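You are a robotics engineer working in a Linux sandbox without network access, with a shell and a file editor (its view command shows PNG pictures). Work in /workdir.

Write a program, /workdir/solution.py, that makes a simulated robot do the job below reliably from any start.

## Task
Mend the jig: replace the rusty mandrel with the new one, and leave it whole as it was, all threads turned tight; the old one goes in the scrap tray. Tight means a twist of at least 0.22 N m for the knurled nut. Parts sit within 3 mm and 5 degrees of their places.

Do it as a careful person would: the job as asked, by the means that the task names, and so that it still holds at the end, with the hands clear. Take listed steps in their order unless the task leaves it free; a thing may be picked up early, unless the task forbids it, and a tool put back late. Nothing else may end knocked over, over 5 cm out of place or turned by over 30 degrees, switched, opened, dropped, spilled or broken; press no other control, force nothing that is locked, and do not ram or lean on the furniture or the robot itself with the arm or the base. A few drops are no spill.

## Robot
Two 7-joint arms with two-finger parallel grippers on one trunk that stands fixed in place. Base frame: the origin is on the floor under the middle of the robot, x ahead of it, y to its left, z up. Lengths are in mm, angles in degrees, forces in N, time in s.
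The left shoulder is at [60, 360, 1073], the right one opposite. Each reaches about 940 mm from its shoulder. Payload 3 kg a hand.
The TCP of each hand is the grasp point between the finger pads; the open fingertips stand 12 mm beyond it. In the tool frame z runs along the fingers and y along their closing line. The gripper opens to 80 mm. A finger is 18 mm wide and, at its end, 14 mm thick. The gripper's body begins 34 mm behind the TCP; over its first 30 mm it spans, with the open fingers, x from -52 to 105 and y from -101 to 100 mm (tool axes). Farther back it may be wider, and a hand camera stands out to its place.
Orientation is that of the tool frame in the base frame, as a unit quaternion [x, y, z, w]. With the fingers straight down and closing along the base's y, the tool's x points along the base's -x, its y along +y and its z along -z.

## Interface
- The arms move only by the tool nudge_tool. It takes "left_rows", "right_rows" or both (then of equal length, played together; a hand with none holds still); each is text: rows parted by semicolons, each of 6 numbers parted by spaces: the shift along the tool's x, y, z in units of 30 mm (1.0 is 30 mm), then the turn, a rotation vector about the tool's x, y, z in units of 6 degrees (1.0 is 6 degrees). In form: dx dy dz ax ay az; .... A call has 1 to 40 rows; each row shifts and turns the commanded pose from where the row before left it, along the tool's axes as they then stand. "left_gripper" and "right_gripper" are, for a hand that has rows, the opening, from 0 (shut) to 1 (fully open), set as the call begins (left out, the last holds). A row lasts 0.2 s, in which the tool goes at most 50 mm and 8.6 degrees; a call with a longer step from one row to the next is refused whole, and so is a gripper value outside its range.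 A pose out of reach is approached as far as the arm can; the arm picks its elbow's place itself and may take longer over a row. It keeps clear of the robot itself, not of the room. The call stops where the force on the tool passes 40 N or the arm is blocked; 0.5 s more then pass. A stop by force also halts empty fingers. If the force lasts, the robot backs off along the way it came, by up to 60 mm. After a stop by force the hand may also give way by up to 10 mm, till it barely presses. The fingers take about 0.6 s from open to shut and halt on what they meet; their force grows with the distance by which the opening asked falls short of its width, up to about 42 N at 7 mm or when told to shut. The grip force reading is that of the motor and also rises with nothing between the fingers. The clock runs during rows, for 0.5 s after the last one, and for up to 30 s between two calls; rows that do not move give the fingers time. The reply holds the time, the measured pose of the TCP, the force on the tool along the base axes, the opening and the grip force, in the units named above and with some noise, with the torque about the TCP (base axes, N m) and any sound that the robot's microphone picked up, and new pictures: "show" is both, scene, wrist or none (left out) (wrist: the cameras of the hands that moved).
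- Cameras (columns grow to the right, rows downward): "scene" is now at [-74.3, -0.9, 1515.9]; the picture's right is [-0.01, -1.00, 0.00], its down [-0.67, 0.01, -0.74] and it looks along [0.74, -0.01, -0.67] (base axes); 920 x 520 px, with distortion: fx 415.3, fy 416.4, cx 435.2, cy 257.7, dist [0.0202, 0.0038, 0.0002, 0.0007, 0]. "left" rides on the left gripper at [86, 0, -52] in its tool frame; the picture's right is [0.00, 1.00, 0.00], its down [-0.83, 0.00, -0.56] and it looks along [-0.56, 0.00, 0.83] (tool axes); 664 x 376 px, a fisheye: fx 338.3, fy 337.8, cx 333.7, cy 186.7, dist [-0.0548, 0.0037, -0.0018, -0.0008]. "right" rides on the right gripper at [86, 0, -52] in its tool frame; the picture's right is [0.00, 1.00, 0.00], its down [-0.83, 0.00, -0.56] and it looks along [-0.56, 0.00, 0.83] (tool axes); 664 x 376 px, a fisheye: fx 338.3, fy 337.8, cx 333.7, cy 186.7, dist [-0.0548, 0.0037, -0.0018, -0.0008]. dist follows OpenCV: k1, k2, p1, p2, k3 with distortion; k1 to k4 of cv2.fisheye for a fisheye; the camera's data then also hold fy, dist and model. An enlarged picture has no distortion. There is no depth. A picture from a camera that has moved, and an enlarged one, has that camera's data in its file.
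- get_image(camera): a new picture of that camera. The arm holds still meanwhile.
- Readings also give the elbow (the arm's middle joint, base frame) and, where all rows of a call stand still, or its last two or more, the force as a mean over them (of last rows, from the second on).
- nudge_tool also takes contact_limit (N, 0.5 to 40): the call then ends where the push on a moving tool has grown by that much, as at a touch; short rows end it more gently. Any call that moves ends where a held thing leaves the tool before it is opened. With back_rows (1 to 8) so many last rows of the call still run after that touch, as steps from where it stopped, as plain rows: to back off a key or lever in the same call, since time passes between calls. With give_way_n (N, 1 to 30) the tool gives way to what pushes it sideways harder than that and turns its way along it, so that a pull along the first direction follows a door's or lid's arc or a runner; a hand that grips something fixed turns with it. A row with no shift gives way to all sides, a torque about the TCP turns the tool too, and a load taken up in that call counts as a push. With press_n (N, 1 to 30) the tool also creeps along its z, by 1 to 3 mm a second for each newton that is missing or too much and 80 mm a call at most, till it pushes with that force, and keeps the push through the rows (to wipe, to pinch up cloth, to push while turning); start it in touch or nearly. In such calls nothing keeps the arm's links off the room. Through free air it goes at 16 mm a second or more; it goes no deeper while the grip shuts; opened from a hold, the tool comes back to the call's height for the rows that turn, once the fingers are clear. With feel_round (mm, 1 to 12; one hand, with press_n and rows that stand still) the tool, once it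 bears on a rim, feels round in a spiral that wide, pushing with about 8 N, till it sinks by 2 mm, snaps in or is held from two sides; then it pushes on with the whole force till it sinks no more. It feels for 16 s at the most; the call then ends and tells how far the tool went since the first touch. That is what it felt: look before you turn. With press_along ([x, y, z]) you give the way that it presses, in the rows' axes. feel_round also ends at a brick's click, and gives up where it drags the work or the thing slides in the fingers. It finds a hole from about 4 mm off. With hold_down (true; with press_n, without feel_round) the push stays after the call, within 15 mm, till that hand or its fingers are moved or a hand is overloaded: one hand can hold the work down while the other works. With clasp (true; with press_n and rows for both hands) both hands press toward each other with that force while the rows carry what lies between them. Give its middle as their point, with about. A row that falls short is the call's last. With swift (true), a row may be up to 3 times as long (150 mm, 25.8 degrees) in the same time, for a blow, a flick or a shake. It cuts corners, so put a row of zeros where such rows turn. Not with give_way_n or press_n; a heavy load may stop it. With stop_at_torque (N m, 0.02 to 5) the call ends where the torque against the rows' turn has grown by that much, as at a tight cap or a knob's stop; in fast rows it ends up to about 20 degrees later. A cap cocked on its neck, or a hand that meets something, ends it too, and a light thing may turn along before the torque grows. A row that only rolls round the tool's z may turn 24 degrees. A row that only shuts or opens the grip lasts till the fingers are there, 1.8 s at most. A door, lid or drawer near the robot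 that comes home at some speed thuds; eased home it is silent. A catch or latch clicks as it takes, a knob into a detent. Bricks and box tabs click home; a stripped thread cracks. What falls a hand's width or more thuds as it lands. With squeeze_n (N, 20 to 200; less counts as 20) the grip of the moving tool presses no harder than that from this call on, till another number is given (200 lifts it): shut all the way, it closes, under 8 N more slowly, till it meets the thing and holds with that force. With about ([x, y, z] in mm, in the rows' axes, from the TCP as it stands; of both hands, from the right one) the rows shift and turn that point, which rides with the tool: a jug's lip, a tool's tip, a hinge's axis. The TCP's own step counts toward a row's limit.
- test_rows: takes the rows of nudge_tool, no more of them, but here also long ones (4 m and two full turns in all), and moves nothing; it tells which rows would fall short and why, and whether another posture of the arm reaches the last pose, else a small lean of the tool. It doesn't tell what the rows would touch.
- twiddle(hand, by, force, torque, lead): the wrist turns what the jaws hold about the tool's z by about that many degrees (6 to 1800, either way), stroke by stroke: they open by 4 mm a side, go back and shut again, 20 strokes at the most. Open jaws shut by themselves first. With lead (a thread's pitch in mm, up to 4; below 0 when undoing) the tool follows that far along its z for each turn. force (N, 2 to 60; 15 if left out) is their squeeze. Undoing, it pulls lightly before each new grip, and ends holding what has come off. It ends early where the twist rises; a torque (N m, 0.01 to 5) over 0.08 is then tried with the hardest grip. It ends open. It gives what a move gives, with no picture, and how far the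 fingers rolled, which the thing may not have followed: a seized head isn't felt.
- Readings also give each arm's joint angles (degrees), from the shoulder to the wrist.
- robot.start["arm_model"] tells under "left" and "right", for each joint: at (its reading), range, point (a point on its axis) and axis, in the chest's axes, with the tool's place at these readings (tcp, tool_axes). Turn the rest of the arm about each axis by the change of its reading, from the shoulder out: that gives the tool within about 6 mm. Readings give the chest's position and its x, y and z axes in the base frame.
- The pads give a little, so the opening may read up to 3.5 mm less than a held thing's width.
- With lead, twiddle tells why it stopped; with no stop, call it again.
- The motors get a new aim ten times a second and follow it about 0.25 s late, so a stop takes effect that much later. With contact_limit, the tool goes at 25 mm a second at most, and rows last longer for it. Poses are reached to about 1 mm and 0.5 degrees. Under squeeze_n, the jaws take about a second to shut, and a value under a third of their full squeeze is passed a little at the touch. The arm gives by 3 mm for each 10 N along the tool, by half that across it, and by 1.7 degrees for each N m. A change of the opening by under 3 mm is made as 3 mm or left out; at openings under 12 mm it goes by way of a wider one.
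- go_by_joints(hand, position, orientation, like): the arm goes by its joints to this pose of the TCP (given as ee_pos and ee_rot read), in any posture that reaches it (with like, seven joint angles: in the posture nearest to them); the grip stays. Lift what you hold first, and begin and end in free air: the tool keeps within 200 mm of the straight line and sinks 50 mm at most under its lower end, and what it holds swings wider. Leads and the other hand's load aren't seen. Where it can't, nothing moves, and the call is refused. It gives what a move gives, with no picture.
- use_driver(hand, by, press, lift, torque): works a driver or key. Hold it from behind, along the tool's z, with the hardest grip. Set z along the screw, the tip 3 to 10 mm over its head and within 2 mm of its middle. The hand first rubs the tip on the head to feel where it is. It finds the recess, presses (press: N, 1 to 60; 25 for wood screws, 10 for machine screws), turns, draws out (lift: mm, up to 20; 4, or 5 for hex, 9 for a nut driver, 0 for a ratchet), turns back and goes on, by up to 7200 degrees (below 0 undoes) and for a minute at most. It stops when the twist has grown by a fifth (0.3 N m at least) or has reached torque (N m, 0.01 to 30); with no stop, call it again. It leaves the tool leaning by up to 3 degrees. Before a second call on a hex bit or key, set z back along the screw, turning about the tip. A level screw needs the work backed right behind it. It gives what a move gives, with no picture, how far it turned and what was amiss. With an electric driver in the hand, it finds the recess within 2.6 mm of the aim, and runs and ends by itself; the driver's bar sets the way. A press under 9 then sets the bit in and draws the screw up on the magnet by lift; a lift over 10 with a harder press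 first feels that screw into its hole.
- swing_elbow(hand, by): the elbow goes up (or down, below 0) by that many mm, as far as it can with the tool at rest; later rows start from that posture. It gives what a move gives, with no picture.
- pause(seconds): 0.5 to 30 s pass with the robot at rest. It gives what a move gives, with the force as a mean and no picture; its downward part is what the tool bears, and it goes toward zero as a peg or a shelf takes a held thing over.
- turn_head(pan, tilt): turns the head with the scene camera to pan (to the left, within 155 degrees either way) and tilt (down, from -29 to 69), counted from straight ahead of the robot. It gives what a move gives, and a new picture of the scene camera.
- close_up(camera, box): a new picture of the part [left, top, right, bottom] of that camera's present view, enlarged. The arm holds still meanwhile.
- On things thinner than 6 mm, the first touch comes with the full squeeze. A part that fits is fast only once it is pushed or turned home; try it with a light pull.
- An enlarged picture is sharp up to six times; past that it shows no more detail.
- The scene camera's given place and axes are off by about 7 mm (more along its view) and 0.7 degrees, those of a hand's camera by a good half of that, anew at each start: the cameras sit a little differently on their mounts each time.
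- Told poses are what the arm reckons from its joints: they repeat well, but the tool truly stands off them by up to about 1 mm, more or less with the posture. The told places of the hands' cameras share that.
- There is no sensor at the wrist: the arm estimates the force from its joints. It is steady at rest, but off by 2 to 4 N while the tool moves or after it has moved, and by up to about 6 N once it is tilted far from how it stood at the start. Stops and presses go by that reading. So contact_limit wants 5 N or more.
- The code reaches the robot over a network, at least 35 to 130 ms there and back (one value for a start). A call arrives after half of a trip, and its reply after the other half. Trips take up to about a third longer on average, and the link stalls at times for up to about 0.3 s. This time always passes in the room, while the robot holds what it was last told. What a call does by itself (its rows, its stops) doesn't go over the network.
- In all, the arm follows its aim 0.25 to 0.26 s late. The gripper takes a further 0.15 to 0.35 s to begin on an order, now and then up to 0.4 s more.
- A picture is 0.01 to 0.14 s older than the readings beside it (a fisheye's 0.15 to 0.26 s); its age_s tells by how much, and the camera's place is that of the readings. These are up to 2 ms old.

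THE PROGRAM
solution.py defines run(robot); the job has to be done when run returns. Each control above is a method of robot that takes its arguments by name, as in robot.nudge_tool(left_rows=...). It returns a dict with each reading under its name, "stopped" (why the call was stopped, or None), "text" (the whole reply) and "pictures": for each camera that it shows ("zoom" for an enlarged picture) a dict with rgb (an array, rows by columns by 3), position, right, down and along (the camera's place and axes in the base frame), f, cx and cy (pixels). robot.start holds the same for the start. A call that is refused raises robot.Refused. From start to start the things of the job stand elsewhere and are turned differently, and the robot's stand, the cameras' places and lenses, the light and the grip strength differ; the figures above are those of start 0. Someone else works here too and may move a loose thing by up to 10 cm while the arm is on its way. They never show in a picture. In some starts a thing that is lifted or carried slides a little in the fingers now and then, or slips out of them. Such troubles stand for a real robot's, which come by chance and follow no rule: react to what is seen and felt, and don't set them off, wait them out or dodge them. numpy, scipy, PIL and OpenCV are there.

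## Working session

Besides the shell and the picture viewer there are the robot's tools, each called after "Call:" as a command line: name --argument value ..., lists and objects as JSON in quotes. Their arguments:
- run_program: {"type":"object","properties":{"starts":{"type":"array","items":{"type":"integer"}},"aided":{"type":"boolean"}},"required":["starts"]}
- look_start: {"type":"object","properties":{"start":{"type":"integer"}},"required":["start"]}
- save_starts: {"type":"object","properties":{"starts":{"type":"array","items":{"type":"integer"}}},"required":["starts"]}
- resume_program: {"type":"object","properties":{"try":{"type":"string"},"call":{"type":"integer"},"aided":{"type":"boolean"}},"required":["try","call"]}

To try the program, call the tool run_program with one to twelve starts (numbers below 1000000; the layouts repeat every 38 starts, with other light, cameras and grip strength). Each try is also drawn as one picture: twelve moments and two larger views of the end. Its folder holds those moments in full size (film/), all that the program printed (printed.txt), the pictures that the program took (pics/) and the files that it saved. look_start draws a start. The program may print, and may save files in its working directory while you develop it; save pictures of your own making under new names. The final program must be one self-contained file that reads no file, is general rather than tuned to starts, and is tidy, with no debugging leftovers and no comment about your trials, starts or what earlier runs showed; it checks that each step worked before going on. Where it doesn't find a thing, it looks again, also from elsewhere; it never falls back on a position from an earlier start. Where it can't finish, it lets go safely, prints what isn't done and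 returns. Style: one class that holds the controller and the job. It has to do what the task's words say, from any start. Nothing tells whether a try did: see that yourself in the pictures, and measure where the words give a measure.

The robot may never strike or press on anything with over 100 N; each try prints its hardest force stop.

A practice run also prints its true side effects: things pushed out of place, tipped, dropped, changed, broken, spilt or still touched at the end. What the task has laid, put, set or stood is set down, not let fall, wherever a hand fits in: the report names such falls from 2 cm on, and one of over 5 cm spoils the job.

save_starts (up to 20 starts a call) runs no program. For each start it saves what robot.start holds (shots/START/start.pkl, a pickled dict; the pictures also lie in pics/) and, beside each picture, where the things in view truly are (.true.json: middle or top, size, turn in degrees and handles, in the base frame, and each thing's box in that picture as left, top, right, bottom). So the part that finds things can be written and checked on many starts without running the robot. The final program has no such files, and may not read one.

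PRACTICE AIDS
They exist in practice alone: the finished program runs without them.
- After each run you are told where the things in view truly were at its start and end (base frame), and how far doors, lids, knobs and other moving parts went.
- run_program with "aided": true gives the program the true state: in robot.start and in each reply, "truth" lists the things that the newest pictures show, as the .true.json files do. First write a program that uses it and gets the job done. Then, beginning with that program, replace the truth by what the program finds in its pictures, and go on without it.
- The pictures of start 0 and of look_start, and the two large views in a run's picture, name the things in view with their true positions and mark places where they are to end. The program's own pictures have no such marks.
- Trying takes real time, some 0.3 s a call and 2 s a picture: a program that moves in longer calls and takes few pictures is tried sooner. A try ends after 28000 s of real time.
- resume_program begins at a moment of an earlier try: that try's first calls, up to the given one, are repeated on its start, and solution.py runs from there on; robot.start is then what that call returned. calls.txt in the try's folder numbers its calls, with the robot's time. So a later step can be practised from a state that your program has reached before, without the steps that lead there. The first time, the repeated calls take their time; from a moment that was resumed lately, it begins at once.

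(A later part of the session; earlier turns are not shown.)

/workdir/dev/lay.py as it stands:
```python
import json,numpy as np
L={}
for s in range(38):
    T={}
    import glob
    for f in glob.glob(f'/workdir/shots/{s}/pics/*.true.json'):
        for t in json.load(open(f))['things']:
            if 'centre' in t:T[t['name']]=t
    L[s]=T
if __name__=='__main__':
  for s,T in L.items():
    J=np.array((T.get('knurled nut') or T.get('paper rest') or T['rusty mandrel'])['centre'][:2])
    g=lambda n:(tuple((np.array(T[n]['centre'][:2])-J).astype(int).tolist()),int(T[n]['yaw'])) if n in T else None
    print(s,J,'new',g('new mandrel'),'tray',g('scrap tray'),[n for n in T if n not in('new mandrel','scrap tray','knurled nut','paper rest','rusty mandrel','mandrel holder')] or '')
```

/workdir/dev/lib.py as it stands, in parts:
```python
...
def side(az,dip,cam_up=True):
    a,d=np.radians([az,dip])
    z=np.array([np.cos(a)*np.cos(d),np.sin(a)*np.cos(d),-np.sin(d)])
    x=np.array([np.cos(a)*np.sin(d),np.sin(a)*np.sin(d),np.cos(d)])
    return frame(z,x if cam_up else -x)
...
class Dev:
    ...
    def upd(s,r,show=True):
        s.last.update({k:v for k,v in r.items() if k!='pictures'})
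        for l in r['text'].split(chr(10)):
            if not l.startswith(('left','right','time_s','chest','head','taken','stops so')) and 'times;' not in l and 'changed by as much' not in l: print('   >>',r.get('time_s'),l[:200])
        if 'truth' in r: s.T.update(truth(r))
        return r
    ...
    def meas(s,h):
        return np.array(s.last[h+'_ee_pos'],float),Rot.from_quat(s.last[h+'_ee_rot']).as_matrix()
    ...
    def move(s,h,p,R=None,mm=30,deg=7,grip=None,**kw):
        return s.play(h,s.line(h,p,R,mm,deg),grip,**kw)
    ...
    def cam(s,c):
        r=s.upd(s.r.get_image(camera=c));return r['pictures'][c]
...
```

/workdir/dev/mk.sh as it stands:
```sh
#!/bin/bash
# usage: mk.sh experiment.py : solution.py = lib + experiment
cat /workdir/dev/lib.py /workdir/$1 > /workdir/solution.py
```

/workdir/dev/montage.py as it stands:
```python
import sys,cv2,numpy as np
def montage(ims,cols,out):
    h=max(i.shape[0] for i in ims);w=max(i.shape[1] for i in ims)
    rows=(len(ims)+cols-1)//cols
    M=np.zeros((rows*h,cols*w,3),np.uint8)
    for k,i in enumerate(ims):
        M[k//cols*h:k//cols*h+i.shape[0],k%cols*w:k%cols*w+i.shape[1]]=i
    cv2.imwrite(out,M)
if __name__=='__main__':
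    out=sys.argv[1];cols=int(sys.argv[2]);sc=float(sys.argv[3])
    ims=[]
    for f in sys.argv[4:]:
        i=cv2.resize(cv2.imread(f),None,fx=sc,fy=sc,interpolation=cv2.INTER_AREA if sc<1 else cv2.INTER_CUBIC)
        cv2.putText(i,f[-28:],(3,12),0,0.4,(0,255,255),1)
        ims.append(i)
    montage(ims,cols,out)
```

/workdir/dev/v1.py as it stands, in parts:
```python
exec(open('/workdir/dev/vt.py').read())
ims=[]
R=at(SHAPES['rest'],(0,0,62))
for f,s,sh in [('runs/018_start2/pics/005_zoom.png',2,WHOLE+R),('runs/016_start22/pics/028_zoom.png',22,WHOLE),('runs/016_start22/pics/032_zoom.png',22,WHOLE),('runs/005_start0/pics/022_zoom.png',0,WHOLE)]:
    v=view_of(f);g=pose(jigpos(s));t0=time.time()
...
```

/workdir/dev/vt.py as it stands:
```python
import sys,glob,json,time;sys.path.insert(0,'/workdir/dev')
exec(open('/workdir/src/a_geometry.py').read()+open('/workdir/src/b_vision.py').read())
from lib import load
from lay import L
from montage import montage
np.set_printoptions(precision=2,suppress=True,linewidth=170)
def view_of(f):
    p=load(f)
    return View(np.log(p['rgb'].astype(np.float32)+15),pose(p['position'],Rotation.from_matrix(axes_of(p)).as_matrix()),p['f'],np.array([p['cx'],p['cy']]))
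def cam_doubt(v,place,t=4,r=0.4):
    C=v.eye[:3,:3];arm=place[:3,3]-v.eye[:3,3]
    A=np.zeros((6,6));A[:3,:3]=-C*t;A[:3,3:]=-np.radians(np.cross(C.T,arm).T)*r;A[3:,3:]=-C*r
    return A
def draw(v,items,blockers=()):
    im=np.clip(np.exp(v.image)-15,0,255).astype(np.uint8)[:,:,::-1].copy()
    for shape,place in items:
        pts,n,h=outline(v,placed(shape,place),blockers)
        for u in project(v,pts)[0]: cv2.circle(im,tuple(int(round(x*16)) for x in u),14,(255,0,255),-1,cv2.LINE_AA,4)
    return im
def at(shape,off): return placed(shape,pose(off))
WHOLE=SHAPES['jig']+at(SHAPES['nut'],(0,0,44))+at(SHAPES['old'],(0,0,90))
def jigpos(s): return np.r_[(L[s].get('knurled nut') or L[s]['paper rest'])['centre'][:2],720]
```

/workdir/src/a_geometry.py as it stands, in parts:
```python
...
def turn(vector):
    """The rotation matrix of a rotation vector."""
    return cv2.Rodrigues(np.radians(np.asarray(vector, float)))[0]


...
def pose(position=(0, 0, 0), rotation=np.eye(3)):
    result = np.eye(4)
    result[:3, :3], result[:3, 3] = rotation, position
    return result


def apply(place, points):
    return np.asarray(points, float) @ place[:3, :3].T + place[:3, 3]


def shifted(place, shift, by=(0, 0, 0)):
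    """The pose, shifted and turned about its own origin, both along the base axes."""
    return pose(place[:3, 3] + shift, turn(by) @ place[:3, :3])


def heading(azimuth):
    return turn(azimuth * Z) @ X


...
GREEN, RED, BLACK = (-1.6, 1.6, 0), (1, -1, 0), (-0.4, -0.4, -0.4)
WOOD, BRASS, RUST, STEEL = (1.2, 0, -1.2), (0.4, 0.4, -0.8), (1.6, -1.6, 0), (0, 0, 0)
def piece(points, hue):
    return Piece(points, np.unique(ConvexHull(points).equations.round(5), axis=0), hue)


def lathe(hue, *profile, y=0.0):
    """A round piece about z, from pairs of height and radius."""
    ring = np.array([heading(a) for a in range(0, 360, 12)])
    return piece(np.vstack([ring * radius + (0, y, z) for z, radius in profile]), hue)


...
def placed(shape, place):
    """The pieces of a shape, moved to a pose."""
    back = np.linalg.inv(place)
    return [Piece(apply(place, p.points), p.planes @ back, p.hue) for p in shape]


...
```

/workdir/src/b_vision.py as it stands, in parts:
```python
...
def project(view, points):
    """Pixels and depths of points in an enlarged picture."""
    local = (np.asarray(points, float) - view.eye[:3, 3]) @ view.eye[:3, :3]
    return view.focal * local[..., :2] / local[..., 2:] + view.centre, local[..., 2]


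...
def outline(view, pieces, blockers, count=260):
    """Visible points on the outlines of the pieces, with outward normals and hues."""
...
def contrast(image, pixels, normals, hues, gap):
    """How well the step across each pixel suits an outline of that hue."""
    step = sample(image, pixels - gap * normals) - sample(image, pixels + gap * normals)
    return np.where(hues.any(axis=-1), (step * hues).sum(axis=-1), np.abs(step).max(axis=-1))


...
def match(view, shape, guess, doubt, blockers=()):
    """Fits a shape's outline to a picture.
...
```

View /workdir/dev/m.png

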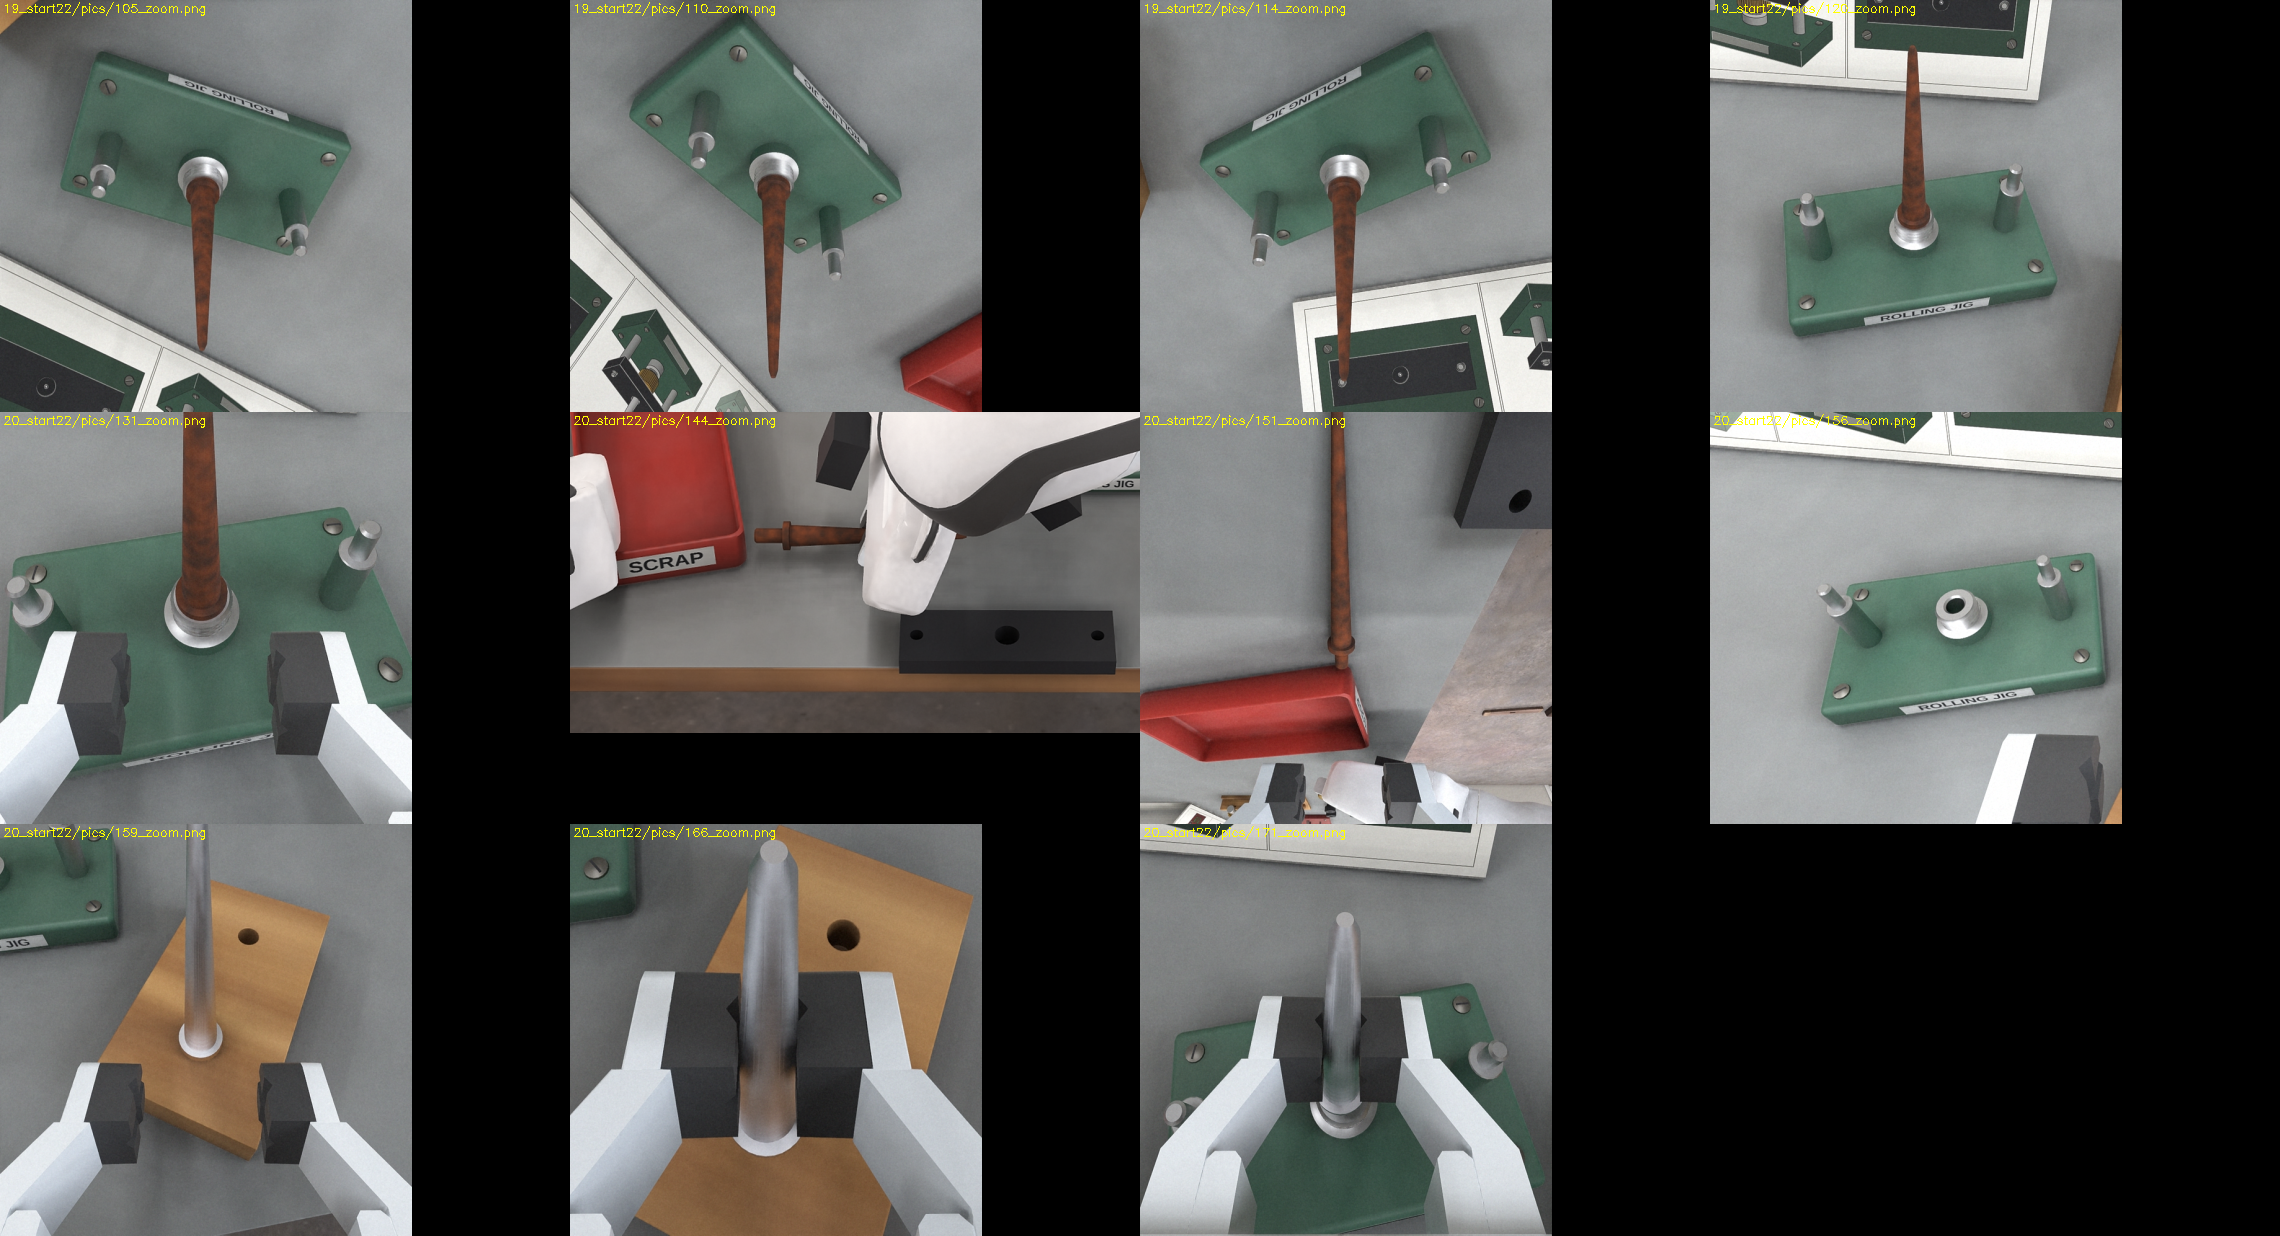

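```bash
cd /workdir; cat > dev/e17.py <<'E'
def run(robot):
    d=Dev(robot);h='right';Q=side(-10,20);H=np.array([785,-80,818.])-Q[:,2]*3
    for off in ([0,0,0],[1.5,0,0],[0,-1.5,0],[-1.5,0,0],[2.5,0,0],[0,2.5,0],[-2,-2,0]):
        d.cmd[h]=d.meas(h);d.move(h,d.meas(h)[0]*[1,1,0]+[0,0,H[2]+21],Q,mm=8);d.move(h,H+[0,0,21]+off,Q);t0=d.last['time_s']
        r=d.move(h,H+off+[0,0,10],mm=1.5,contact_limit=6);e=d.meas(h)[0]-H;print(off,e,r['right_contact_force'],end=' ')
        if e[2]>14:
            r=d.upd(robot.nudge_tool(right_rows='0 0 0 0 0 0;0 0 0 0 0 0',press_n=8,feel_round=4,press_along=[float(v) for v in Q.T@[0,0,-1]]))
        d.cam(h);t=d.T['new mandrel'];print(round(r['time_s']-t0,1),d.meas(h)[0]-H,t['centre'],t['tilt'],r['right_contact_force'])
E
dev/mk.sh dev/e17.py
```

```text
(no output)
```

Call:
resume_program --try "020_start22" --call 142 --aided true

```text
start 22: the program ran to its end; ended at 221 s after 30 calls; force stops 0; side effects: rol mandrel is still touched; rol nut is still touched; picture: runs/022_start22/film.png
truly, at the start (base frame, mm): new mandrel middle [661.0, -192.0, 798.0], turned -122.0 degrees; paper rest middle [785.0, -80.0, 782.0], turned -90.0 degrees; knurled nut middle [785.0, -80.0, 764.0], turned -90.0 degrees; rusty mandrel middle [785.0, -80.0, 810.0], turned -90.0 degrees; scrap tray top [758.0, 209.0, 724.0], turned -77.0 degrees; scrap tray middle [758.0, 209.0, 735.0], turned -77.0 degrees; mandrel holder middle [687.0, -208.0, 735.0], turned -122.0 degrees; top plate middle [680.0, 530.0, 732.0], turned -90.0 degrees; catch tray middle [795.0, 485.0, 731.0], turned -90.0 degrees
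truly, at the end (base frame, mm): new mandrel middle [784.0, -82.0, 828.0], turned -110.0 degrees; paper rest middle [610.0, -21.0, 726.0], turned -90.0 degrees; knurled nut middle [694.0, 331.0, 767.0], turned 48.0 degrees; rusty mandrel middle [681.0, 68.0, 726.0], turned 179.0 degrees; scrap tray top [758.0, 209.0, 724.0], turned -77.0 degrees; scrap tray middle [758.0, 209.0, 735.0], turned -77.0 degrees; mandrel holder middle [687.0, -208.0, 735.0], turned -122.0 degrees; catch tray middle [795.0, 485.0, 731.0], turned -90.0 degrees; top plate middle [680.0, 530.0, 732.0], turned -90.0 degrees; leaflet middle [1046.0, -17.0, 853.0], turned -106.0 degrees; hand wheel middle [787.0, 610.0, 747.0], turned 112.0 degrees; thumb nut middle [713.0, 637.0, 728.0], turned -90.0 degrees; thumb nut middle [655.0, 637.0, 728.0], turned -90.0 degrees; steel roller middle [850.0, 602.0, 743.0], turned 5.0 degrees; roller rest middle [845.0, 610.0, 732.0], turned -90.0 degrees; brass roller middle [907.0, 610.0, 745.0], turned 0.0 degrees
[0, 0, 0] [ 0.68 -0.69  9.97] [0.3, -1.5, 1.1] 2.2 [ 0.68 -0.69  9.97] [786.0, -81.0, 820.0] 1 [0.3, -1.5, 1.1]
[1.5, 0, 0] [ 1.88 -0.19 10.07] [-0.8, -1.7, 1.5] 2.1 [ 1.88 -0.19 10.07] [787.0, -80.0, 820.0] 2 [-0.8, -1.7, 1.5]
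[0, -1.5, 0] [-0.32 -1.09  9.37] [0.5, -1.6, -0.9] 2.2 [-0.32 -1.09  9.37] [785.0, -81.0, 819.0] 1 [0.5, -1.6, -0.9]
[-1.5, 0, 0] [-0.62 -0.39 10.37] [0.3, -0.8, 0.0] 2.2 [-0.62 -0.39 10.37] [785.0, -81.0, 820.0] 0 [0.3, -0.8, 0.0]
[2.5, 0, 0] [1.88 0.11 8.97] [-1.6, -2.6, 0.7] 2.2 [1.88 0.11 8.97] [787.0, -80.0, 819.0] 2 [-1.6, -2.6, 0.7]
[0, 2.5, 0] [ 0.18  2.51 18.07] [-0.7, -0.7, 0.2]    >> 200.6 the right tool went since the first touch: [-0.1, 0.9, -1.3]
19.1 [ 0.68  3.71 16.67] [787.0, -77.0, 828.0] 3 [-0.2, -2.7, 8.2]
[-2, -2, 0] [-2.42 -1.89 16.77] [1.1, 0.7, 0.9]    >> 220.9 the right tool went since the first touch: [-0.2, -0.3, -1.4]
18.6 [-2.22 -1.59 15.17] [784.0, -82.0, 828.0] 8 [0.9, -1.2, 5.8]
```

```bash
cd /workdir; cat > dev/dims.py <<'E'
exec(open('/workdir/dev/vt.py').read())
def blk(hue,hx,hy,z0,z1,c,b,taper=0):
    pts=[]
    for q,(i,j) in enumerate([(1,1),(-1,1),(-1,-1),(1,-1)]):
        ce=np.array([i*(hx-c),j*(hy-c),0])
        for a in (0,30,60,90):
            o=heading(90*q+a);pts.append(ce+(c-taper)*o+z0*Z)
            for t in np.radians([0,45,90]): pts.append(ce+(c-b+b*np.cos(t))*o+(z1-b+b*np.sin(t))*Z)
    return piece(np.array(pts),hue)
def samples(v,pieces,blockers):
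    pts,n,h=outline(v,pieces,blockers,500)
    # tie every sample to its two nearest hull vertices
    ref=[]
    segs=[]
    for k,p in enumerate(pieces):
        ok=np.flatnonzero((p.points-v.eye[:3,3])@v.eye[:3,2]>15)
        if len(ok)<4: continue
        o=ok[cv2.convexHull(project(v,p.points[ok])[0].astype(np.float32),returnPoints=False).ravel()]
        segs+=[(k,a,b) for a,b in zip(o,np.roll(o,-1))]
    off=np.r_[0,np.cumsum([len(p.points) for p in pieces])];allp=np.vstack([p.points for p in pieces])
    ia=np.array([off[k]+a for k,a,b in segs]);ib=np.array([off[k]+b for k,a,b in segs]);A=allp[ia];B=allp[ib]
    t=np.clip(((pts[:,None]-A)*(B-A)).sum(-1)/(((B-A)**2).sum(-1)+1e-12),0,1)
    dd=np.linalg.norm(A+t[...,None]*(B-A)-pts[:,None],axis=-1);k=dd.argmin(1)
    return pts,n,h,ia[k],ib[k],t[np.arange(len(k)),k]
def solve(P,build,data,reaches,sig=None,per=(0.4,0.05)):
    """data: (file, camera key, base pose, kind)"""
    names=list(P);x=np.array([P[n] for n in names],float);x0=x.copy();keys=sorted({d[1] for d in data});n=len(names)
    V=[view_of(d[0]) for d in data];N=n+6*len(keys)+6*len(data);z=np.zeros(N);z[:n]=x
    pri=np.r_[[ (sig or {}).get(k,3.) for k in names],np.tile([5,5,5,.5,.5,.5],len(keys)),np.tile([per[0]]*3+[per[1]]*3,len(data))];z0=z.copy()
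    def view(i,z):
        c=z[n+6*keys.index(data[i][1]):][:6];return V[i]._replace(eye=V[i].eye@pose(c[:3],turn(c[3:])))
    def place(i,z):
        e=z[n+6*len(keys)+6*i:][:6];return shifted(data[i][2],e[:3],e[3:])
    seen=set()
    for i,d in enumerate(data):
        if d[1] in seen: continue
        seen.add(d[1]);m=match(V[i],build(P,d[3]),d[2],cam_doubt(V[i],d[2]));z[n+6*keys.index(d[1]):][:6]=m.weights*[4,4,4,.4,.4,.4]
    for reach in reaches:
        rows=[];res=[];wts=[];shapes={}
        def shp(kind,j):
            if (kind,j) not in shapes:
                y=z[:n].copy()
                if j is not None:y[j]+=0.02
                shapes[kind,j]=build(dict(zip(names,y)),kind)
            return shapes[kind,j]
        for i,d in enumerate(data):
            v=view(i,z);pl=place(i,z);pts,nr,h,ia,ib,t=samples(v,placed(shp(d[3],None),pl),[])
            u,dep=project(v,pts);im=cv2.GaussianBlur(v.image,(0,0),.8);of=np.arange(-reach,reach+.1,.25)
            st=contrast(im,u+of[:,None,None]*nr,nr,h,1.2);b=(st*np.exp(-.5*(of[:,None]/(1.5*reach))**2)).argmax(0);S=st[b,np.arange(len(b))]
            Jm=np.zeros((len(pts),N))
            def pix(j,v,pl):
                a=np.vstack([p.points for p in shp(d[3],j)]);return project(v,apply(pl,a[ia]*(1-t[:,None])+a[ib]*t[:,None]))[0]
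            u0=pix(None,v,pl)
            for j in range(n): Jm[:,j]=((pix(j,v,pl)-u0)*nr).sum(1)/.02
            for j in [*range(n+6*keys.index(d[1]),n+6*keys.index(d[1])+6),*range(n+6*len(keys)+6*i,n+6*len(keys)+6*i+6)]:
                y=z.copy();y[j]+=.01;Jm[:,j]=((pix(None,view(i,y),place(i,y))-u0)*nr).sum(1)/.01
            rows.append(Jm);res.append(of[b]);wts.append((S>.08)*np.tanh(S/.2))
        Jm=np.vstack(rows);r=np.concatenate(res);w0=np.concatenate(wts);dz=np.zeros(N)
        for _ in range(5):
            e=r-Jm@dz;w=w0/(1+(e/(0.25*reach))**2)/4
            dz=np.linalg.solve(Jm.T@(w[:,None]*Jm)+np.diag(pri**-2.),Jm.T@(w*r)-(z-z0)/pri**2)
        z+=dz
    print({k:round(float(v),2) for k,v in zip(names,z)},'med',np.median(np.abs(e)))
    for k,key in enumerate(keys[:4]): print(key,z[n+6*k:][:6])
    Q=dict(zip(names,z[:n]));return Q,[draw(view(i,z),[(build(Q,d[3]),place(i,z))]) for i,d in enumerate(data)],z[n+6*len(keys):].reshape(-1,6)
def mand(P,hue,z):
    return [lathe(hue,(z,P['sr']),(z+18,P['sr'])),lathe(hue,(z+18,9),(z+P['ct'],9)),lathe(hue,*zip(np.linspace(z+P['ct'],z+P['t1'],6),np.linspace(P['r0'],P['r1'],6)),(z+132,P['r2']))]
def jig(P,kind):
    s=[blk(GREEN,P['hx'],P['hy'],0,P['bh'],P['c'],P['b']),lathe(STEEL,(P['bh'],P['fr']),(P['ft'],P['fr'])),lathe(STEEL,(P['ft'],P['tr']),(42,P['tr']))]
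    for y in(-P['py'],P['py']):
        s+=[lathe(STEEL,(P['bh'],P['pr']),(56,P['pr']),y=y),lathe(STEEL,(56,P['nr']),(P['nt']-1,P['nr']),(P['nt'],P['nr']-1),y=y)]
    if 'o' in kind:s+=mand(P,RUST,24)
    if 'n' in kind:s+=[lathe(BRASS,(36,P['nut']),(52,P['nut']))]
    if 'r' in kind:s+=[blk(BLACK,20,64,56,68,.02,.01)]
    return s
if __name__=='__main__':
    P=dict(hx=44,hy=80,bh=16,c=3.5,b=3,fr=14,ft=30,tr=11,py=54,pr=6.5,nr=3.5,nt=72,sr=5,ct=22,r0=6,r1=2,t1=130,r2=1,nut=17.3)
    g=pose(jigpos(22));r='runs/019_start22/pics/';q='runs/020_start22/pics/'
    data=[(r+f'{k}_zoom.png','R',g,'o') for k in(105,110,114,120)]+[(q+'131_zoom.png','R',g,'o'),(q+'156_zoom.png','R',g,''),('runs/016_start22/pics/028_zoom.png','L',g,'on'),('runs/016_start22/pics/032_zoom.png','L',g,'on')]
    for s in(2,3,4,6,10,11,12,13): data.append((f'runs/018_start{s}/pics/005_zoom.png',f'l{s}',pose(jigpos(s)),'onr'))
    Q,ims,per=solve(P,jig,data,[16,14,12,10,8,6,5,4,3,3]);print(per[:8])
    montage([ims[k] for k in (0,1,3,4,7,8)],3,'dev/m.png')
E
python dev/dims.py
```

```text
{'hx': 40.82, 'hy': 73.47, 'bh': 17.62, 'c': 1.16, 'b': -1.19, 'fr': 13.78, 'ft': 28.86, 'tr': 14.03, 'py': 54.03, 'pr': 6.42, 'nr': 3.45, 'nt': 71.98, 'sr': 5.0, 'ct': 22.36, 'r0': 6.78, 'r1': 1.8, 't1': 129.22, 'r2': 1.07, 'nut': 17.85} med 0.24906087654182332
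L [ 5.1  -1.    5.48 -0.02 -0.13 -0.18]
R [ 1.32  1.1  -0.59 -0.1  -0.05  0.26]
l10 [-0.83 -1.91 -2.95  0.06  0.07 -0.2 ]
l11 [-0.37  1.66  4.12  0.19  0.18  0.19]
[[ 0.01 -0.41 -0.   -0.03 -0.   -0.  ]
 [-0.35 -0.45 -0.1   0.02  0.02 -0.01]
 [ 0.6   0.18  0.39 -0.04  0.01 -0.01]
 [-0.    0.07  0.13 -0.01  0.01 -0.  ]
 [-0.1  -0.04 -0.3  -0.02  0.01 -0.01]
 [ 0.32 -0.01 -0.14  0.    0.01 -0.01]
 [-0.11 -0.1   0.17 -0.01  0.02  0.  ]
 [ 0.09  0.14 -0.14  0.01 -0.02 -0.01]]
```

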